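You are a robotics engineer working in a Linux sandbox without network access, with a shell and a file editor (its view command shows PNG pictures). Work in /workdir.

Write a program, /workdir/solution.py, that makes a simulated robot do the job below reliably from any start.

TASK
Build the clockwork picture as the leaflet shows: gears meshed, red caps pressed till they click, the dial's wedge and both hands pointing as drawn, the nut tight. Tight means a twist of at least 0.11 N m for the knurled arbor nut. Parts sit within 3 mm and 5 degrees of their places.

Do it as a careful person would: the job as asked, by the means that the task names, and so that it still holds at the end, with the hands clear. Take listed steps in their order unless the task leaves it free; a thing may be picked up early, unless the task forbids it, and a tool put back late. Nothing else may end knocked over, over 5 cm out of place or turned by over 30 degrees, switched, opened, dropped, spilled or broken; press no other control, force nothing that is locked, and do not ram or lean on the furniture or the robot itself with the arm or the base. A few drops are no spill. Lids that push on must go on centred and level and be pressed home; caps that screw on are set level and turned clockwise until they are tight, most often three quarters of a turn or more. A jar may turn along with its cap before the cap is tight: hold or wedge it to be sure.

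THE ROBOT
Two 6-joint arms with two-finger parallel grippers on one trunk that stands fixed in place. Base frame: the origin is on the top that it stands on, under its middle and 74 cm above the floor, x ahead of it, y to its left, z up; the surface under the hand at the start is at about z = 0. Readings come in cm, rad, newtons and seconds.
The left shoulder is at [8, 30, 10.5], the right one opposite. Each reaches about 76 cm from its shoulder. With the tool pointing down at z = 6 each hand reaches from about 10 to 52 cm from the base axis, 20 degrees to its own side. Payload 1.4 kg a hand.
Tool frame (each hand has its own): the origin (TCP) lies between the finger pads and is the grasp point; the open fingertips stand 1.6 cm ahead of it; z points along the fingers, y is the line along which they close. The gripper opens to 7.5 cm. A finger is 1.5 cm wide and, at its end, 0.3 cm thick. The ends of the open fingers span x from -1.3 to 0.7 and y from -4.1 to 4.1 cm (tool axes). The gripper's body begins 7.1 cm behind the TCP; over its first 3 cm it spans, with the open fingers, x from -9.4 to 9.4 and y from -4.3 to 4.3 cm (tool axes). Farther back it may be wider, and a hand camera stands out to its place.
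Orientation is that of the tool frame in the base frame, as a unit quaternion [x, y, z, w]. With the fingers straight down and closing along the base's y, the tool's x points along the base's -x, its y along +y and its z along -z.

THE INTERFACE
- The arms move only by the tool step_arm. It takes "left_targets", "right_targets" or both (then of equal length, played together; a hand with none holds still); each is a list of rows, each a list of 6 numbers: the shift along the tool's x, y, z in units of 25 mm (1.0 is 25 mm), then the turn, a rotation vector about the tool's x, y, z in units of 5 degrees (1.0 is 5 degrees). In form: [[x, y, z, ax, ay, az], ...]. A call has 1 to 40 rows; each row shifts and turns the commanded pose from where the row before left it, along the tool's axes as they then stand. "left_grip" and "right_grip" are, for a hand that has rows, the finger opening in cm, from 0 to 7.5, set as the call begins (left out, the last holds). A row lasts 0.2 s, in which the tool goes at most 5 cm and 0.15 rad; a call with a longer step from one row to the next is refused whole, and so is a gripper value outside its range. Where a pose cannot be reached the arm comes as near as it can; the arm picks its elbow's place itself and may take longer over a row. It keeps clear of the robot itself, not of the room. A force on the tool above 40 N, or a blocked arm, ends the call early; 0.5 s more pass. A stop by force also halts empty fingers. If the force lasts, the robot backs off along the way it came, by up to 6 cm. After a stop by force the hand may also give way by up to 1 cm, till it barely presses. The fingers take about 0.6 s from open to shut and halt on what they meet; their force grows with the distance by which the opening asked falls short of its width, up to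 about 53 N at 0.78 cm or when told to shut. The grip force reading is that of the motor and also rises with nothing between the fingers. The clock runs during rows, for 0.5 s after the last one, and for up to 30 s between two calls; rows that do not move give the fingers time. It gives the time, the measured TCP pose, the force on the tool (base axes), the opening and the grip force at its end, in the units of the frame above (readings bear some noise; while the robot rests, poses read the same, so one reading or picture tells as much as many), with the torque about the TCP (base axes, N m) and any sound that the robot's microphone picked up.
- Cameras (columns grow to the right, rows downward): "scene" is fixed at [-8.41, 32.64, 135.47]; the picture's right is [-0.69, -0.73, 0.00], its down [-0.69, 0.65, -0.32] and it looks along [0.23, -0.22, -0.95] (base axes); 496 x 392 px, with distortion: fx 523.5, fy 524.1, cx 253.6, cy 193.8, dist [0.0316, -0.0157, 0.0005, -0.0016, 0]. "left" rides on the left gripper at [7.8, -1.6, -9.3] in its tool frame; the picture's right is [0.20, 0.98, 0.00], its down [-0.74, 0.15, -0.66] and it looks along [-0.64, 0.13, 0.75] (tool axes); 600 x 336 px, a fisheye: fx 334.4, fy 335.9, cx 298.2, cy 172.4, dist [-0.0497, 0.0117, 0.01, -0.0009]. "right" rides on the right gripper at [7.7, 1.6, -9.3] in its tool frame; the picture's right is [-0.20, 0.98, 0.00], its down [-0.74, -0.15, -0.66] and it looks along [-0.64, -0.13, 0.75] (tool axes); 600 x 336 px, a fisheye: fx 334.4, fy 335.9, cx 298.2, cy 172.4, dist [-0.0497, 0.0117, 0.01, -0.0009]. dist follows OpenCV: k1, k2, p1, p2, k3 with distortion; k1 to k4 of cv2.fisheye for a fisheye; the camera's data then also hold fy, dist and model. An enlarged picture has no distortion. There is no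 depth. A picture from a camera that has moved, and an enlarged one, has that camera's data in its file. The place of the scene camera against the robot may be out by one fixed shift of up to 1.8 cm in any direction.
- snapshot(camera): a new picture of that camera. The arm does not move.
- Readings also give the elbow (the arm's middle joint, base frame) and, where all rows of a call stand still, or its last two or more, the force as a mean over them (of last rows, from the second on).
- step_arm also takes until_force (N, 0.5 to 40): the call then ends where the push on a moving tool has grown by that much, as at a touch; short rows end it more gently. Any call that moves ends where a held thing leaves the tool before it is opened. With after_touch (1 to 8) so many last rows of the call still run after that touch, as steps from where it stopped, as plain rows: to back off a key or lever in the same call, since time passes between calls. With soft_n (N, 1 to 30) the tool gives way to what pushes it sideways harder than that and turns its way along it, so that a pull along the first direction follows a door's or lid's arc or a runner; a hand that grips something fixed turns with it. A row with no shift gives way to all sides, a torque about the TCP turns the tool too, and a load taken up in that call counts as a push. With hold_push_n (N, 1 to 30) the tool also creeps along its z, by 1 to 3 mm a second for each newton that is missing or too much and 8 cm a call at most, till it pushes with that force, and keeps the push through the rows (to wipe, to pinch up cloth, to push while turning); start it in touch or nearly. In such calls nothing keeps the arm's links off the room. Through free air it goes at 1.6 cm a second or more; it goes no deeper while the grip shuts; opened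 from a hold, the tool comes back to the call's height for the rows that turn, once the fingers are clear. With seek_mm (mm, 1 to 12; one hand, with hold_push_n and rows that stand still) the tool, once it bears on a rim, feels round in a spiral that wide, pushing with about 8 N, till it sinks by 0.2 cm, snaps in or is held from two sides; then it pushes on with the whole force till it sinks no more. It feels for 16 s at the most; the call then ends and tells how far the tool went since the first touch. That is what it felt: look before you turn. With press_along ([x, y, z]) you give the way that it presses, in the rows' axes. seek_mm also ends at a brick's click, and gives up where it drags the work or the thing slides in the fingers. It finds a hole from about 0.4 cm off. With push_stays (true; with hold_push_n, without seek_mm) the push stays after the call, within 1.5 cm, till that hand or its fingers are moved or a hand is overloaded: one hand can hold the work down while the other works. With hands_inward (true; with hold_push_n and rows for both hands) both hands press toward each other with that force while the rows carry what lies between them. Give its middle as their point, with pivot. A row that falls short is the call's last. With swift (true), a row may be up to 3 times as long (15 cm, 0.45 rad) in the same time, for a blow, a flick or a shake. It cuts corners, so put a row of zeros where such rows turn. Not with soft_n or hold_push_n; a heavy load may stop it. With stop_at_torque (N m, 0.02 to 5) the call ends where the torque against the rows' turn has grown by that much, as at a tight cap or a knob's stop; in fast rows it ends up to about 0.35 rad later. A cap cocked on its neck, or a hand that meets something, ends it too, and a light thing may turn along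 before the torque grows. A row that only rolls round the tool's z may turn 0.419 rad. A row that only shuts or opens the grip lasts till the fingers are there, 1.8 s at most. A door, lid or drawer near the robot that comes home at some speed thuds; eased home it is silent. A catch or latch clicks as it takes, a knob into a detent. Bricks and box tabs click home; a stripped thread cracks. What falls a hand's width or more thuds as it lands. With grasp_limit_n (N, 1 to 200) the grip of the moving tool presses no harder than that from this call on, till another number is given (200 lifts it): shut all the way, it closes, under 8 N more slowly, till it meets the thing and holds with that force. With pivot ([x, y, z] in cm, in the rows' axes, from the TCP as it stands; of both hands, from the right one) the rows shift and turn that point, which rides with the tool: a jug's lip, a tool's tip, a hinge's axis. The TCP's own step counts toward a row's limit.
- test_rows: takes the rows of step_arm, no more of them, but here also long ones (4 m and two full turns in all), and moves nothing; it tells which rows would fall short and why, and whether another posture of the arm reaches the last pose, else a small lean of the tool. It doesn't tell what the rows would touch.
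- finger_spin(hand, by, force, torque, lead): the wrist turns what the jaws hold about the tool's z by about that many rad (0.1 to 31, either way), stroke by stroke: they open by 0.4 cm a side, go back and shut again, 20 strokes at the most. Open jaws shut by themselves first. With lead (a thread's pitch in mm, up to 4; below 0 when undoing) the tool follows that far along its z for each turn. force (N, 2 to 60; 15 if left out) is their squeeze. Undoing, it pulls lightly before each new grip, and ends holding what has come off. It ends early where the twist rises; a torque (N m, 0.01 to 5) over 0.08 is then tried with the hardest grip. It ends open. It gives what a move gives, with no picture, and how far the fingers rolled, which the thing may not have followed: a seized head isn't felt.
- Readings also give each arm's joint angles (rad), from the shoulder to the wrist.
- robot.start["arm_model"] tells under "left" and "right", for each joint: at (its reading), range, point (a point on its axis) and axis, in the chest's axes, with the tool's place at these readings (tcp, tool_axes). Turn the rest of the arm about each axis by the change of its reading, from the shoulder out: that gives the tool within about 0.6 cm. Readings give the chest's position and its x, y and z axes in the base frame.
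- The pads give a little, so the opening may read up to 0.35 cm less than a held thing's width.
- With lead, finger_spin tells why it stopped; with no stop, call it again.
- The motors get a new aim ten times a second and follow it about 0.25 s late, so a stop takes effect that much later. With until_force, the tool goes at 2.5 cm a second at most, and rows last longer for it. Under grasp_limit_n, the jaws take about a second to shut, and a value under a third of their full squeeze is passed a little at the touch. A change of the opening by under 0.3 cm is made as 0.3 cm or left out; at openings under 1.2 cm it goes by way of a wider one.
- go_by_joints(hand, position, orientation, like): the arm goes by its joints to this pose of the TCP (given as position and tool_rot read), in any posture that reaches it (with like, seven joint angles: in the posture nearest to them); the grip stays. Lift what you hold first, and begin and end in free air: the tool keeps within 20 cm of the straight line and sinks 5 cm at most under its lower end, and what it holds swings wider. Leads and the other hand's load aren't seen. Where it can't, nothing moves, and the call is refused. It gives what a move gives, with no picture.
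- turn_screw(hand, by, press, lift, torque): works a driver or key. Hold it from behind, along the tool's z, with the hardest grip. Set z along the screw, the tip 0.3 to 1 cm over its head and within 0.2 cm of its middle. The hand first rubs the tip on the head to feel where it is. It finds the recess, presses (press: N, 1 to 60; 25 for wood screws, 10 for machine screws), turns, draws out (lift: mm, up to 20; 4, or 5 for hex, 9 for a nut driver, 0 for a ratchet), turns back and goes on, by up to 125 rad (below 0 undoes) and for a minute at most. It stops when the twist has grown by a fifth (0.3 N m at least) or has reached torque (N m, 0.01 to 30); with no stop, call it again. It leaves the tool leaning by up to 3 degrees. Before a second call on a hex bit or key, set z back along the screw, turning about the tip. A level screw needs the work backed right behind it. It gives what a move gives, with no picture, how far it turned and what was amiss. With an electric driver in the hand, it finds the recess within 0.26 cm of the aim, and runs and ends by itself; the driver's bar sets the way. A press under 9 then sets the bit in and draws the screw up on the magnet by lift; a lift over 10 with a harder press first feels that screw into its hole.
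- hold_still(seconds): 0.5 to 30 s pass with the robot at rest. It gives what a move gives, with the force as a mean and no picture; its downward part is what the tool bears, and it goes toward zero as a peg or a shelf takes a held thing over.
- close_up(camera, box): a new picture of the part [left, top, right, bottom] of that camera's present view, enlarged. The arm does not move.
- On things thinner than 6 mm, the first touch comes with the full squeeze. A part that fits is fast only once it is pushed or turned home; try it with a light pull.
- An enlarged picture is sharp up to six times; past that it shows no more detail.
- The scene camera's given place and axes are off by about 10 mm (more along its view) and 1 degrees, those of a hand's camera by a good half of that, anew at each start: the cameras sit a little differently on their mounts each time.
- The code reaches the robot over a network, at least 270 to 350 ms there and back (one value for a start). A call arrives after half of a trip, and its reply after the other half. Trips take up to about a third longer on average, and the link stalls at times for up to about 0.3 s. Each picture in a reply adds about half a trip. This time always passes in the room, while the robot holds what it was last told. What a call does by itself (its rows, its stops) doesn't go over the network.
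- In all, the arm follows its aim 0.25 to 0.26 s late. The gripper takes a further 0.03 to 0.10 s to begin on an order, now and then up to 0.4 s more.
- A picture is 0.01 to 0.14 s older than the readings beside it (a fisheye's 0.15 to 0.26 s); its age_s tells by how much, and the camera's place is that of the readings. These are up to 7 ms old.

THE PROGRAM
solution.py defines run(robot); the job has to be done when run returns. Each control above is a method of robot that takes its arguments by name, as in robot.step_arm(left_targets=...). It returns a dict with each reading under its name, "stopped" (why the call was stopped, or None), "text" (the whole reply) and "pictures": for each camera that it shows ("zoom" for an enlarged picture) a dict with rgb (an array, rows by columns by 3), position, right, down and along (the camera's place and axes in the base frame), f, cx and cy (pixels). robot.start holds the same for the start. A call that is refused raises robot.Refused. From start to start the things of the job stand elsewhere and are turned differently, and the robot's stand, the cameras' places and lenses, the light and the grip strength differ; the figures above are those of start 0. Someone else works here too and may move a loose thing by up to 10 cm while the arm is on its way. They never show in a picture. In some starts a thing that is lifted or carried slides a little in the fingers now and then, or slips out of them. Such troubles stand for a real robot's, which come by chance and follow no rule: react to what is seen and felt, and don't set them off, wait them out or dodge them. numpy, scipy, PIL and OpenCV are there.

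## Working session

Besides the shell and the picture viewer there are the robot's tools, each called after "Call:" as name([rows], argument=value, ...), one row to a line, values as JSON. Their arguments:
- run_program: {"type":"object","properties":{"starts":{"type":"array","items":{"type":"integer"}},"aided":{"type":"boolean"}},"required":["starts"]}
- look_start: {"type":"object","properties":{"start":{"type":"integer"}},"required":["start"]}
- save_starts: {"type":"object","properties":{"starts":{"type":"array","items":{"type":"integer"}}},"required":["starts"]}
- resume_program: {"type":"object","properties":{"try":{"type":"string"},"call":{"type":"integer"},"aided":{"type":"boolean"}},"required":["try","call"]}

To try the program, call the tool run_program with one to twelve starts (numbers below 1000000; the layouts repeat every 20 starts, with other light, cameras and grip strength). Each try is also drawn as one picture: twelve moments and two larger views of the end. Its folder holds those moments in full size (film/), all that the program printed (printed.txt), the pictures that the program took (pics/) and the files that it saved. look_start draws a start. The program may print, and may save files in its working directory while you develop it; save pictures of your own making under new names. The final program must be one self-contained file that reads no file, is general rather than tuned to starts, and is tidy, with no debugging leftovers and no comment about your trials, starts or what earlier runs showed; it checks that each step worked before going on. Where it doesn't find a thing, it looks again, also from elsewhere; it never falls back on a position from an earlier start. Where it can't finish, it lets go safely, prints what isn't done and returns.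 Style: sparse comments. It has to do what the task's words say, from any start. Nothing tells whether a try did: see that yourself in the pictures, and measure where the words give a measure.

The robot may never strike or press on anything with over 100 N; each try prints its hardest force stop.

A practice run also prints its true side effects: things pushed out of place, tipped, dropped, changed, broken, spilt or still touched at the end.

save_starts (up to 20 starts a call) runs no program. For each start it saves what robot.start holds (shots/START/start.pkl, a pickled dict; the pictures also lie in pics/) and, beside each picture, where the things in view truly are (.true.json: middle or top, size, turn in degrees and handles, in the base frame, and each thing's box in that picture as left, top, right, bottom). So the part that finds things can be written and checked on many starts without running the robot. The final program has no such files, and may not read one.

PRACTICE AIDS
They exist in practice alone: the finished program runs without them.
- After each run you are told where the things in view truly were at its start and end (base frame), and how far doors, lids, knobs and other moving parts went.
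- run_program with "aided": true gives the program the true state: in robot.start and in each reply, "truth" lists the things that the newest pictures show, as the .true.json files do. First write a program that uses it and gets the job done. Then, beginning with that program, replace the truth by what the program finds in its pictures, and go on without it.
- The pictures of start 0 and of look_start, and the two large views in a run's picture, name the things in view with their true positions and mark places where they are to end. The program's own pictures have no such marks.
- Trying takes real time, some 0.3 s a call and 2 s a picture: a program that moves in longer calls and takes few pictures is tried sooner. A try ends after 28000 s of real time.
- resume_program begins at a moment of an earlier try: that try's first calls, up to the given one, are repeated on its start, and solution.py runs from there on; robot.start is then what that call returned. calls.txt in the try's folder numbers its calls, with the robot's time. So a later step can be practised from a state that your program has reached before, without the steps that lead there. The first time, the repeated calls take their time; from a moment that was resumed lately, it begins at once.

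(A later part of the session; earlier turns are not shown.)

```bash
cd /workdir && python lint.py solution.py; cmp solution.py sol_v20.py && echo same; python trainview.py 9033 9040 9041 9042; ls runs | tail -15; wc -l src/*.py solution.py
```

```text
unused def run
same
035_start2127
035_start2133
035_start2138
036_start9032
036_start9033
036_start9034
036_start9035
036_start9036
036_start9037
036_start9038
036_start9039
036_start9040
036_start9041
036_start9042
036_start9043
   237 src/arm.py
   250 src/bench.py
     9 src/devlog.py
   263 src/fit.py
    96 src/geo.py
   500 src/job.py
   156 src/parts.py
   218 src/plan.py
   164 src/search.py
  1862 solution.py
  3755 total
```

```bash
cd /workdir && cat runs/036_start9039/printed.txt | head -100; ls runs/036_start9039; ls runs/036_start9039/pics | tail -80
```

```text
cap: the cap left the fingers
minute hand: the minute hand left the fingers
minute hand: the minute hand is not where it was
minute hand: the minute hand is not where it was
minute hand: the minute hand is not where it was
minute hand: the minute hand is not where it was
minute hand: the minute hand is not where it was
minute hand: the minute hand is not where it was
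The clockwork picture is built.
calls.txt
film
film.png
pics
printed.txt
solution.py
627_zoom.json
627_zoom.png
630_zoom.json
630_zoom.png
631_zoom.json
631_zoom.png
633_zoom.json
633_zoom.png
635_zoom.json
635_zoom.png
639_zoom.json
639_zoom.png
641_zoom.json
641_zoom.png
642_zoom.json
642_zoom.png
644_zoom.json
644_zoom.png
645_zoom.json
645_zoom.png
648_zoom.json
648_zoom.png
649_zoom.json
649_zoom.png
654_zoom.json
654_zoom.png
656_zoom.json
656_zoom.png
657_zoom.json
657_zoom.png
664_zoom.json
664_zoom.png
665_zoom.json
665_zoom.png
672_zoom.json
672_zoom.png
673_zoom.json
673_zoom.png
679_zoom.json
679_zoom.png
680_zoom.json
680_zoom.png
686_zoom.json
686_zoom.png
687_zoom.json
687_zoom.png
694_zoom.json
694_zoom.png
695_zoom.json
695_zoom.png
701_zoom.json
701_zoom.png
702_zoom.json
702_zoom.png
708_zoom.json
708_zoom.png
709_zoom.json
709_zoom.png
716_zoom.json
716_zoom.png
717_zoom.json
717_zoom.png
723_zoom.json
723_zoom.png
724_zoom.json
724_zoom.png
730_zoom.json
730_zoom.png
731_zoom.json
731_zoom.png
738_zoom.json
738_zoom.png
739_zoom.json
739_zoom.png
747_zoom.json
747_zoom.png
748_zoom.json
748_zoom.png
749_zoom.json
749_zoom.png
```

View /workdir/v/train.png

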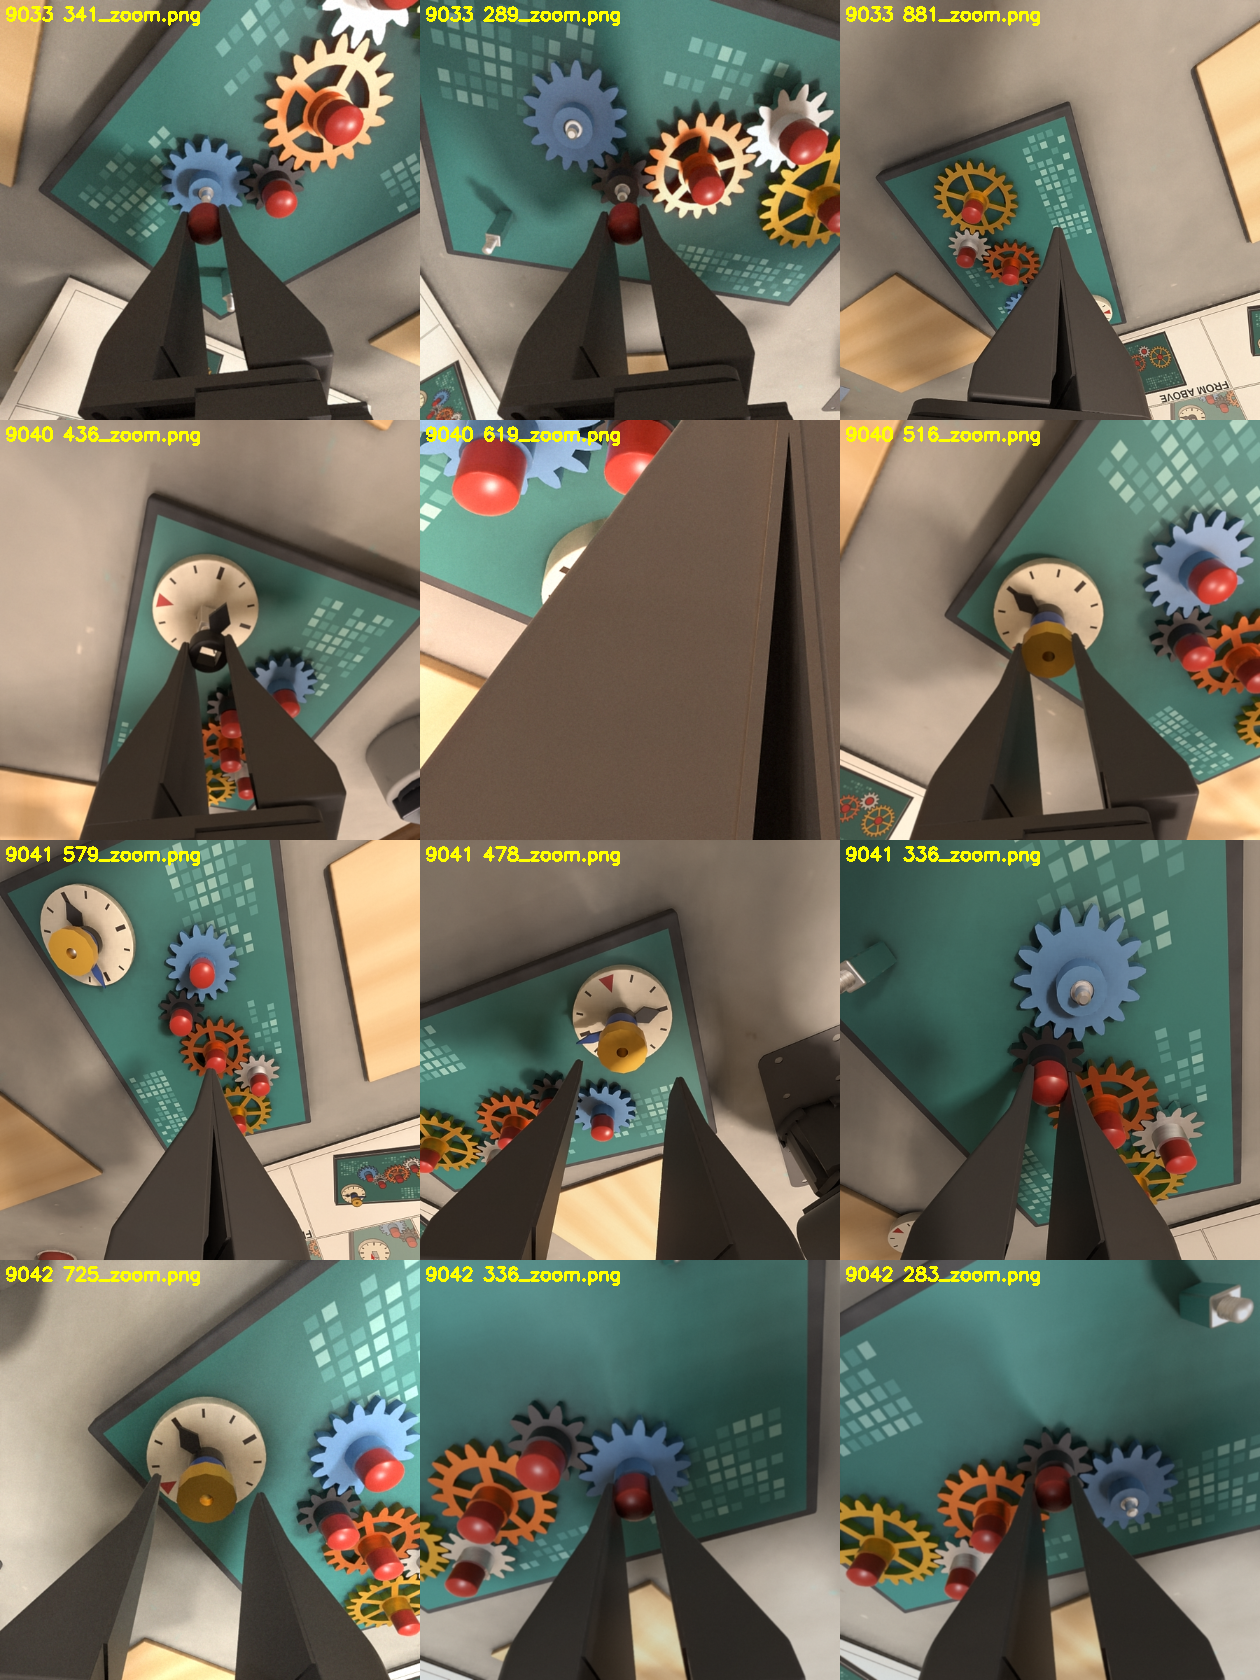

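View /workdir/runs/036_start9039/film.png

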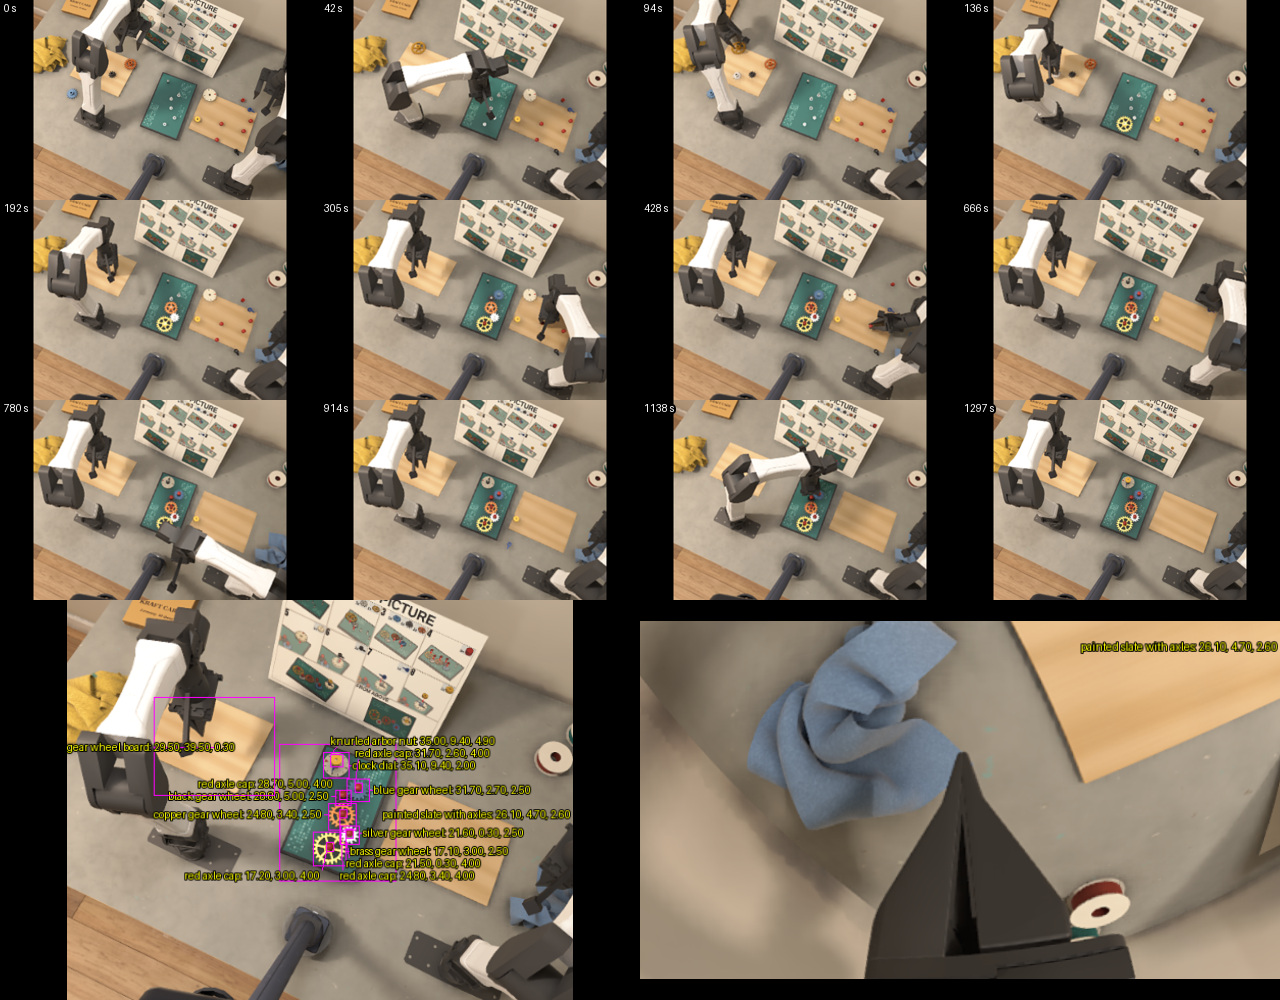

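```bash
cd /workdir && cat src/job.py
```

```text
from plan import *

NO_TURN, SIDEWAYS_ONLY = np.diag([0, 0, 0, 1e7, 1e7, 1e7]), np.diag([0, 0, 1e7, 1e7, 1e7, 1e7])
POINTING = {DIAL: 0, HOUR: -np.pi / 2, MINUTE: np.pi / 2}
TWIST, LEAD, MOST_ROLL = 0.17, 0.08 / (2 * np.pi), 90
TIME_LIMIT = 2400


class Job:
    def __init__(self, robot):
        self.troubles = Setback, robot.Refused, ValueError, IndexError, cv2.error
        self.bench = Bench(robot)
        self.planner = Planner(self.bench)
        self.last_seen, self.threaded = {}, None

    def look_at(self, arm, part, afresh):
        """Measures a loose part again; it may have been moved."""
        bench, kind, eye = self.bench, part.kind, arm.eye
        view = arm.zoom(apply(inv(eye), part.middle), kind.radius + (1.5 if afresh else 0.6))
        hidden = bench.cover_of(arm, part, bench.slate if bench.on_slate(part.middle) else None)
        found = track(view, kind, inv(eye) @ part.pose, 1.5 if afresh else 0.5, hidden)
        if found.score < 0.7 or afresh and kind is CAP:
            found = best_of(found, locate(view, kind, eye, part.middle, 2 if afresh else 1, hidden, 0.7))
        seen = Part(kind, eye @ found.T)
        if kind is CAP and seen.tilt < 7 * DEG:
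            level = inv(eye) @ turned(seen.pose, turn_onto(seen.pose[:3, 2], UP), seen.middle)
            seen.pose = eye @ refine(view, kind, [Fit(level)], hidden, 1, (level, NO_TURN)).T
        log("look", kind.name, found.score, found.count, seen.middle, seen.middle - part.middle, seen.tilt / DEG)
        bench.loose.remove(part)
        self.last_seen[kind] = part.middle
        sure = found.score > (GOOD if afresh else 0.45) and found.count > 35 and has_colour(arm, view, kind, found.T)
        if sure and not bench.is_fitted(seen):
            return bench.remember(kind, like(kind, seen.pose, part.pose))
        if afresh:
            bench.scan(arm, [kind], True, [])
            for other in bench.loose:
                if other.kind is kind and norm(other.middle - part.middle) < (5 if kind is CAP else 15):
                    return other
        raise Setback(f"the {kind.name} is not where it was")

    def approach(self, part, seats):
        """Brings a hand over the part; gives the hand, the part as now seen, the grasp and whether it is final."""
        arm, hold, direct = self.planner.choose(part, seats)
        for looks in range(1, 7):
            self.bench.make_way(arm)
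            over = part.pose @ hold @ frame(p=(0, 0, -4.0))
            self.planner.failed.append(part.pose @ hold)
            arm.travel(arm.raised(over, over[2, 3]), height=EMPTY_HEIGHT, grip=opening_for(part.kind))
            self.planner.failed.pop()
            before, part = part, self.look_at(arm, part, True)
            other, hold, direct = self.planner.choose(part, seats, arm, looks)
            if other is arm and gap(arm.tool, part.pose @ hold)[1] < 35 * DEG and norm(part.middle - before.middle) < 2:
                return arm, part, hold, direct
            arm = other
        raise Setback(f"no grasp on the {part.kind.name} was settled")

    def pick(self, arm, part, hold):
        kind = part.kind
        self.planner.failed.append(part.pose @ hold)
        near = part.pose @ hold @ frame(p=(0, 0, -1.7))
        arm.move(near @ frame(p=(0, 0, -0.8)), near, stride=1.5)
        before, part = part, self.look_at(arm, part, False)
        if norm(part.middle - before.middle) > 0.8 or angle(part.pose[:3, 2], before.pose[:3, 2]) > 12 * DEG:
            raise Setback(f"the {kind.name} has moved")
        grasp = part.pose @ hold
        if not arm.move(grasp @ frame(p=(0, 0, -1.2)), grasp, stride=0.4, until_force=7):
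            arm.move(arm.tool @ frame(p=(0, 0, -0.15)))
        miss = apply(inv(grasp), arm.tool[:3, 3])
        log("grasp miss", miss, gap(grasp, arm.tool)[1] / DEG)
        leaning = angle(hold[:3, 2], -UP) > 15 * DEG
        spare = min(0.5, 0.2 * len(self.planner.blocked) if leaning else 0.5)
        if miss[2] < -0.45 - spare * (kind is CAP):
            self.planner.blocked.append(grasp)
            raise Setback(f"the fingers do not get round the {kind.name}")
        if abs(miss[0]) > 0.15:
            arm.move(arm.tool @ frame(p=(-miss[0], 0, 0)))
        part.in_hand = centred(inv(arm.tool) @ part.pose)
        arm.grip(0)
        self.bench.loose.remove(part)
        arm.load = part
        self.lift(arm, -1.8 * arm.tool[:3, 2])
        self.check_load(arm)
        self.planner.failed.pop()

    def lift(self, arm, way):
        """Lifts the held part, unless it proves fast on the slate."""
        start, on_slate = arm.tool, self.bench.on_slate(arm.tool[:3, 3])
        self.check_grip(arm)
        for length in (0.6, norm(way)) if on_slate else (norm(way),):
            arm.move(shifted(start, length * unit(way)), stride=0.8)
            self.check_grip(arm)
            if on_slate and arm.force[2] < -7:
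                arm.move(start, stride=0.4)
                part = self.let_go(arm)
                if part.kind is CAP:
                    self.bench.fitted.append(Part(CAP, inv(self.bench.slate) @ part.pose))
                elif part.kind is NUT:
                    self.threaded = inv(self.bench.slate) @ part.pose
                raise Setback(f"the {part.kind.name} is fast")

    def check_grip(self, arm):
        part = arm.load
        part.pose = arm.tool @ part.in_hand
        self.last_seen[part.kind] = part.middle
        if arm.opening < min(part.kind.width, 1.6) - 0.9:
            arm.load = None
            raise Setback(f"the {part.kind.name} left the fingers")

    def find_load(self, arm, slate=None):
        """Measures how the part sits in the fingers; False if it cannot be made out."""
        self.check_grip(arm)
        part, hidden = arm.load, self.bench.cover_of(arm, arm.load, slate)
        kind, T = part.kind, inv(arm.mount) @ part.in_hand
        view = arm.zoom(apply(T, [0, 0, kind.height / 2]), kind.radius + 0.4)
        found = track(view, kind, T, 0.6, hidden)
        if found.score < 0.65:
            edges, pinch = view.edge_map(T[2, 3]), apply(T, [0, 0, kind.tip + 0.4])
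            swung = [turned(shifted(T, d * unit(T[:3, 3])), rot(a * DEG * arm.mount[1, :3]), pinch)
                     for a in range(-32, 33, 8) for d in (-0.5, 0, 0.5)]
            seeds = [edges.search(kind.shape, S @ frame(rot_z(b * DEG)), 1, hidden) for S in swung for b in (-8, 0, 8)]
            found = best_of(found, refine(view, kind, seeds, hidden, 5))
        shift, turn = gap(like(kind, found.T, T), T)
        if shift > 0.15 or turn > 2 * DEG:
            unmoved = refine(view, kind, [Fit(T)], hidden, 1, (T, SIDEWAYS_ONLY))
            log("unmoved", shift, turn / DEG, found.score, found.count, unmoved.score, unmoved.count)
            if found.score * found.count < 1.15 * unmoved.score * unmoved.count:
                found = unmoved
        if kind is CAP and angle(found.T[:3, 2], T[:3, 2]) < 4 * DEG:
            log("free", found.score, (arm.mount @ found.T)[:3, 3], (arm.mount @ found.T)[:2, 2] / DEG)
            middle = apply(found.T, [0, 0, 0.5])
            steady = turned(found.T, turn_onto(found.T[:3, 2], T[:3, 2]), middle)
            found.T = refine(view, kind, [Fit(steady)], hidden, 1, (steady, NO_TURN)).T
        now = like(kind, arm.mount @ found.T, part.in_hand)
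        log("load", kind.name, found.score, found.count, now[:3, 3], "d", (now - part.in_hand)[:3, 3], rotvec(now[:3, :3] @ part.in_hand[:3, :3].T) / DEG, "axis", now[:2, 2] / DEG)
        if found.score > 0.42:
            part.in_hand, part.pose = now, arm.tool @ now
        return found.score > 0.42

    def check_load(self, arm, slate=None):
        if not self.find_load(arm, slate):
            raise Setback(f"the {arm.load.kind.name} is not made out in the fingers")

    def carry(self, arm, *stops):
        for _ in range(3):
            arrived = arm.travel(*stops, height=CARRY_HEIGHT)
            self.check_grip(arm)
            if arrived and gap(arm.tool, stops[-1])[0] < 4:
                return
        raise Setback("the arm is blocked")

    def let_go(self, arm):
        part = arm.load
        part.pose, arm.load = arm.tool @ part.in_hand, None
        arm.grip(min(7.5, part.kind.width + 1.0))
        self.withdraw(arm)
        return part

    def withdraw(self, arm):
        away = shifted(arm.tool, UP * 2.5)
        arm.move(shifted(arm.tool, UP * 1.2), arm.raised(away, away[2, 3]), stride=1.0)

    def put_down(self, arm, depth):
        """Lowers the held part by up to depth, till it touches, and leaves it there."""
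        arm.move(shifted(arm.tool, -UP * depth), stride=0.2, until_force=8)
        self.check_grip(arm)
        part = self.let_go(arm)
        up = part.pose[:3, 2]
        rest = UP if part.tilt < 45 * DEG else -UP if part.tilt > 135 * DEG else unit(up * [1, 1, 0])
        self.bench.remember(part.kind, turned(part.pose, turn_onto(up, rest), part.middle))

    def set_down(self, arm, seats):
        """Sets the held part on a free place, to be taken again."""
        there = None
        for _ in range(4):
            T = self.planner.halfway(arm, arm.load, seats)
            if there is not None and norm(T[:2, 3] - there[:2, 3]) < 1.5:
                break
            there = T
            self.carry(arm, arm.raised(T, CARRY_HEIGHT))
            self.bench.floor.update(Overview(arm).floor())
            self.find_load(arm)
        self.carry(arm, shifted(T, UP * 2.5), shifted(T, UP * 1.4))
        self.put_down(arm, 2.0)

    def regain_slate(self, arm):
        with contextlib.suppress(*self.troubles):
            arm.move(shifted(arm.tool, UP * 2), stride=0.8)
            self.bench.find_slate(arm)

    def unload(self, seats):
        """Frees the hands after a setback."""
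        for arm in self.bench.arms:
            with contextlib.suppress(*self.troubles):
                if arm.load:
                    self.lift(arm, UP * np.clip(CARRY_HEIGHT - arm.tool[2, 3], 0.7, 4))
                    self.set_down(arm, seats)
            with contextlib.suppress(*self.troubles):
                if arm.load:
                    self.put_down(arm, arm.load.pose[2, 3] + 0.5)

    def off_seat(self, arm, slate, seat):
        """The held part's pose in the frame of its seat."""
        return inv(slate @ seat) @ arm.tool @ arm.load.in_hand

    def measure(self, arm, slate, seat):
        self.check_grip(arm)
        slate = self.bench.sight(arm, slate)
        self.check_load(arm, slate)
        off = self.off_seat(arm, slate, seat)
        log("off", off[:3, 3], rotvec(off[:3, :3]) / DEG)
        return slate, off

    def over(self, arm, slate, seat, height):
        """The tool pose that holds the part this high over its seat."""
        return slate @ shifted(seat, UP * height) @ inv(arm.load.in_hand)

    def line_up(self, arm, seats, top):
        """Brings the held part over its post; gives the slate's pose and the seat that suits the arm."""
        part = arm.load
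        costs = self.planner.seatings(arm, part.kind, seats, inv(part.in_hand)[None])[0]
        if costs.min() >= NO_WAY:
            raise Setback(f"the {part.kind.name} cannot be seated as it is held")
        seat, slate = seats[costs.argmin()], None
        rise = top - seat[2, 3]
        start = self.over(arm, self.bench.slate, seat, rise + 1.4)
        self.carry(arm, arm.raised(start, start[2, 3]))
        for _ in range(7):
            slate, off = self.measure(arm, slate, seat)
            aside, turn = norm(off[:2, 3]), norm(rotvec(off[:3, :3]))
            if angle(part.in_hand[:3, 2], -UP) > 22 * DEG:
                raise Setback(f"the {part.kind.name} sits askew in the fingers")
            if aside < 0.15 and off[2, 3] < rise + 0.7 and turn < 1.5 * DEG:
                return slate, seat
            if aside > 1.5:
                self.carry(arm, self.over(arm, slate, seat, rise + 1.0))
            else:
                arm.move(*(self.over(arm, slate, seat, rise + h) for h in (0.9, 0.45)), stride=0.4, until_force=12)
        raise Setback(f"the {part.kind.name} does not line up")

    def lower(self, arm, slate, seat, hop, height):
        """Lifts the held part by hop, centres it and lets it down to the height, or till it touches."""
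        now = self.off_seat(arm, slate, seat)[2, 3]
        stops = [shifted(arm.tool, slate[:3, 2] * hop)] if hop else []
        stops += [self.over(arm, slate, seat, h) for h in (now + hop - 0.1, height)]
        arm.move(*stops, stride=0.25, until_force=8)

    def push(self, arm, slate, force, **options):
        down = (-slate[:3, 2] @ arm.tool[:3, :3]).tolist()
        arm.step([STILL] * 6, hold_push_n=force, press_along=down, **options)

    def slide_on(self, arm, seats, top, height, home):
        """Lets the held part down its post, aiming at the height, until it is less than home over its seat."""
        kind, blocks = arm.load.kind, 0
        slate, seat = self.line_up(arm, seats, top)
        aim = seat
        for attempt in range(12):
            if attempt % 4 == 3:
                self.push(arm, slate, 10, seek_mm=5)
            else:
                self.lower(arm, slate, aim, 0.45 if attempt else 0, height)
            slate, off = self.measure(arm, slate, seat)
            log("PECK", kind.name, attempt, off[:3, 3], arm.heard)
            aside, askew = norm(off[:2, 3]), kind.pointed and abs(heading(off[:3, 0])) > 2 * DEG
            if off[2, 3] < home and aside < 0.3 and not askew:
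                return slate, seat
            if aside > 0.6 or angle(off[:3, 2], UP) > 7 * DEG:
                break
            if kind in GEARS.values() and abs(off[2, 3] - 0.6) < 0.2:
                blocks += 1
                aim = seat @ frame(rot_z(kind.period * wrap(0.4 * (blocks - 1), 1)))
        raise Setback(f"the {kind.name} does not go on")

    def snap_on(self, arm, seats, top):
        def is_home():
            return arm.heard.count("snap") > arm.heard.count("pop")

        arm.heard = ""
        slate, seat = self.slide_on(arm, seats, top, 0.15, 0.45)
        for force in (15, 22, 30):
            if not is_home():
                self.push(arm, slate, force)
        log("SNAP", arm.heard)
        if not is_home():
            raise Setback("the cap does not click")
        self.bench.fitted.append(Part(CAP, seat))
        self.let_go(arm)
        if not is_home():
            self.bench.fitted.pop()
            self.bench.remember(CAP, self.bench.slate @ seat)
            raise Setback("the cap came loose again")

    def screw_on(self, arm, seats, top):
        slate, seat = self.slide_on(arm, seats, top, 0.3, 0.6)
        self.push(arm, slate, 5)
        self.check_grip(arm)
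        self.threaded = inv(slate) @ self.let_go(arm).pose
        self.tighten(seat)

    def round_nut(self, slate, yaw, height=0.0):
        """The tool pose that has the fingers on two flats of the nut, as near to the yaw as the flats allow."""
        flats = heading(self.threaded[:3, 0])
        flats += NUT.period * np.floor((yaw + 8 * DEG - heading(slate[:3, 0]) - flats) / NUT.period)
        return slate @ frame(rot_z(flats) @ DOWN, [*self.threaded[:2, 3], self.threaded[2, 3] + NUT.tip + TIP + height])

    def roll(self, arm, slate, turn):
        """Turns the gripped nut clockwise along its thread; False if the twist ends that."""
        axis, start = slate[:3, 2], arm.tool
        stops = [shifted(turned(start, rot(-a * axis), apply(slate, self.threaded[:3, 3])), -a * LEAD * axis)
                 for a in np.linspace(0, turn, int(turn / 0.43) + 2)[1:]]
        arm.move(*stops, stop_at_torque=TWIST)
        self.threaded = self.threaded @ frame(rot_z(heading(arm.tool[:3, 0]) - heading(start[:3, 0])))
        log("roll", turn, (heading(start[:3, 0]) - heading(arm.tool[:3, 0])) % (2 * np.pi), "miss", (arm.tool - stops[-1])[:3, 3], arm.force, arm.heard)
        return "torque" not in (arm.reply["stopped"] or "")

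    def tighten(self, seat):
        """Turns the nut down stroke by stroke; before each the open fingers are set round it anew."""
        bench, heights, stops, rolled = self.bench, [self.threaded[2, 3] - seat[2, 3]], 0, 0
        arm, first, last = self.planner.stroke(Part(NUT, bench.slate @ seat))
        bench.make_way(arm)
        over, wide = self.round_nut(bench.slate, first, 3), opening_for(NUT) + 0.4
        arm.travel(arm.raised(over, over[2, 3]), height=EMPTY_HEIGHT, grip=wide)
        slate = bench.sight(arm)
        arm.move(self.round_nut(slate, first, 1.5), stride=0.5, until_force=8)
        while stops < 2 and rolled < MOST_ROLL and self.threaded is not None:
            slate = bench.sight(arm, slate)
            pose = self.find_on_slate(arm, slate, NUT, self.threaded)
            if pose is not None:
                heights.append(pose[2, 3] - seat[2, 3])
                self.threaded = frame(rot_z(heading(pose[:3, 0])), seat[:3, 3] + UP * np.median(heights[-3:]))
            height, grasp = np.median(heights[-3:]), self.round_nut(slate, first)
            arm.move(shifted(grasp, UP * 0.3), grasp, stride=0.3, until_force=8)
            arm.grip(NUT.width - 0.55)
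            held, turn = arm.opening > NUT.width - 0.35, (heading(-grasp[:3, 0]) - last) % (2 * np.pi)
            stops = stops + 1 if held and not self.roll(arm, slate, turn) and height < 0.2 else 0
            rolled += turn
            arm.grip(wide)
            arm.move(shifted(arm.tool, UP * 0.4), self.round_nut(slate, first, 0.5))
            if not held and pose is None or rolled > 18 and height > 0.42:
                bench.remember(NUT, slate @ self.threaded)
                self.threaded = None
        self.withdraw(arm)
        if stops < 2:
            raise (Setback if self.threaded is None else Hopeless)("the nut does not come tight")
        bench.fitted.append(Part(NUT, self.threaded))

    def find_on_slate(self, arm, slate, kind, expected):
        """The pose, in the slate's frame, of a part that lies about as expected; None if it is not seen."""
        part = Part(kind, slate @ expected)
        T, hidden = inv(arm.eye) @ part.pose, self.bench.cover_of(arm, part, slate)
        view = arm.zoom(apply(T, [0, 0, kind.height / 2]), kind.radius + 0.5)
        found = track(view, kind, T, 0.6, hidden)
        if found.score < 0.65:
            found = best_of(found, locate(view, kind, arm.eye, part.middle, 0.8, hidden))
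        pose = like(kind, inv(slate) @ arm.eye @ found.T, expected)
        log("on slate", kind.name, found.score, found.count, pose[:3, 3], (inv(expected) @ pose)[:3, 3], rotvec((inv(expected) @ pose)[:3, :3]) / DEG)
        return pose if found.score > 0.45 and found.count > 30 else None

    def inspect(self, arm, kind, slate, seat):
        """Books a part that has been let go as fitted if it sits in its seat, else as loose."""
        bench = self.bench
        for look in range(3):
            if look:
                radius, azimuth = arm.chain.polar(slate @ seat)[:2]
                T = arm.chain.pose(radius, azimuth, EMPTY_HEIGHT, (60, -60)[look - 1] * DEG)
                arm.travel(arm.raised(T, EMPTY_HEIGHT), height=EMPTY_HEIGHT, grip=7.5)
            slate = bench.sight(arm, None if look else slate)
            pose = self.find_on_slate(arm, slate, kind, seat)
            if pose is not None and is_seated(kind, inv(seat) @ pose):
                bench.fitted.append(Part(kind, pose))
                return
        if pose is not None:
            bench.remember(kind, slate @ pose)
        raise Setback(f"the {kind.name} is not home")

    def seats(self, kind, place):
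        """All poses on the slate in which this part is rightly seated."""
        if kind.pointed:
            yaws = [POINTING[kind]]
        elif kind.large:
            yaw = 0
            for other in self.bench.fitted:
                line = (place - other.pose[:3, 3])[:2]
                if other.kind.large and norm(line) < kind.radius + other.kind.radius:
                    phase = (heading(line) - heading(other.pose[:3, 0])) / other.kind.period
                    yaw = heading(-line) + (phase + 0.5) * kind.period
            yaws = yaw + np.arange(0, 2 * np.pi - 0.01, kind.period)
        else:
            yaws = np.arange(0, 360, 15) * DEG
        return np.array([frame(rot_z(yaw), place) for yaw in yaws])

    def attempt(self, kind, seats):
        """Takes a part to its seat, or to a place from which it is better to take."""
        bench, top = self.bench, ARBOR_TOP if kind.pointed or kind is NUT else PIN_TOP
        if self.threaded is not None:
            return self.tighten(seats[0])
        if not any(p.kind is kind for p in bench.loose):
            bench.hunt(kind, self.last_seen.pop(kind, None))
        goal = apply(bench.slate, seats[0, :3, 3])
        part = min((p for p in bench.loose if p.kind is kind),
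                   key=lambda p: norm(p.middle - goal) + p.tilt * 10 - 40 * bench.on_slate(p.middle))
        arm, part, hold, direct = self.approach(part, seats)
        self.pick(arm, part, hold)
        if not direct:
            self.planner.detours += 1
            self.set_down(arm, seats)
        elif kind is CAP:
            self.snap_on(arm, seats, top)
        elif kind is NUT:
            self.screw_on(arm, seats, top)
        else:
            slate, seat = self.slide_on(arm, seats, top, -0.15, 0.28)
            self.let_go(arm)
            self.inspect(arm, kind, slate, seat)

    def is_done(self, kind, place):
        return any(p.kind is kind and norm(p.pose[:3, 3] - place) < 1 for p in self.bench.fitted)

    def install(self, kind, place):
        self.planner.forget()
        self.last_seen.clear()
        for _ in range(20):
            if self.is_done(kind, place):
                break
            seats = self.seats(kind, place)
            try:
                self.attempt(kind, seats)
            except self.troubles as trouble:
                log("SETBACK", trouble, "" if isinstance(trouble, Setback) else __import__("traceback").format_exc())
                print(f"{kind.name}: {trouble}")
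                if isinstance(trouble, Astray):
                    self.regain_slate(trouble.arm)
                self.unload(seats)
                if isinstance(trouble, Hopeless) or max(arm.reply["time"] for arm in self.bench.arms) > TIME_LIMIT:
                    break
        return self.is_done(kind, place)

    def build(self):
        bench = self.bench
        for arm in bench.arms * 2:
            with contextlib.suppress(*self.troubles):
                if not arm.offsets.any():
                    bench.find_slate(arm)
        if bench.slate is None:
            return print("The slate was not found.")
        for arm in bench.arms:
            with contextlib.suppress(*self.troubles):
                bench.survey(arm, [kind for kind in KINDS if (kind in GEARS.values()) == (arm is bench.left)])
        for kind, place in STEPS:
            log("=====", kind.name)
            if not self.install(kind, place):
                log("FAILED", kind.name)
                return
        with contextlib.suppress(*self.troubles):
            self.review()

    def review(self):
        """Looks over the finished picture; the nut may have dragged a hand round within the play of its hole."""
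        bench = self.bench
        arm = min(bench.arms, key=lambda a: norm(bench.slate[:3, 3] - a.chain.base))
        bench.face_slate(arm, 13, 0, 15, 0, grip=0)
        slate = bench.sight(arm)
        for part in [p for p in bench.fitted if p.kind in (HOUR, MINUTE)]:
            pose = self.find_on_slate(arm, slate, part.kind, part.pose)
            if pose is not None and gap(pose, part.pose)[0] < 0.4:
                if 5 * DEG < abs(wrap(heading(pose[:3, 0]) - POINTING[part.kind])) < 12 * DEG:
                    bench.fitted.remove(part)

    def finish(self):
        """Takes the hands clear and tells how far the job got."""
        for arm in self.bench.arms:
            with contextlib.suppress(*self.troubles):
                if arm.load:
                    self.let_go(arm)
                self.bench.stand_back(arm)
        undone = [kind.name for kind, place in STEPS if not self.is_done(kind, place)]
        print("Not done: " + ", ".join(undone) if undone else "The clockwork picture is built.")


def is_seated(kind, off):
    askew = kind.pointed and abs(heading(off[:3, 0])) > 3.2 * DEG
    return norm(off[:2, 3]) < 0.25 and abs(off[2, 3]) < 0.2 and angle(off[:3, 2], UP) < 5 * DEG and not askew


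def like(kind, T, reference):
    """The pose that looks the same as T and is turned most nearly like the reference."""
    R = T[:3, :3].T @ reference[:3, :3]
    turn = np.arctan2(R[1, 0] - R[0, 1], R[0, 0] + R[1, 1])
    return T @ frame(rot_z(kind.period * round(turn / kind.period) if kind.period else turn))


def centred(T):
    """A part's pose in the tool frame once the fingers have closed on it."""
    axis, point = T[:3, 2], apply(T, [0, 0, 0.6])
    return shifted(turned(T, turn_onto(axis, unit(axis * [1, 0, 1])), point), [0, -point[1], 0])


def run(robot):
    job = Job(robot)
    job.build()
    job.finish()
```

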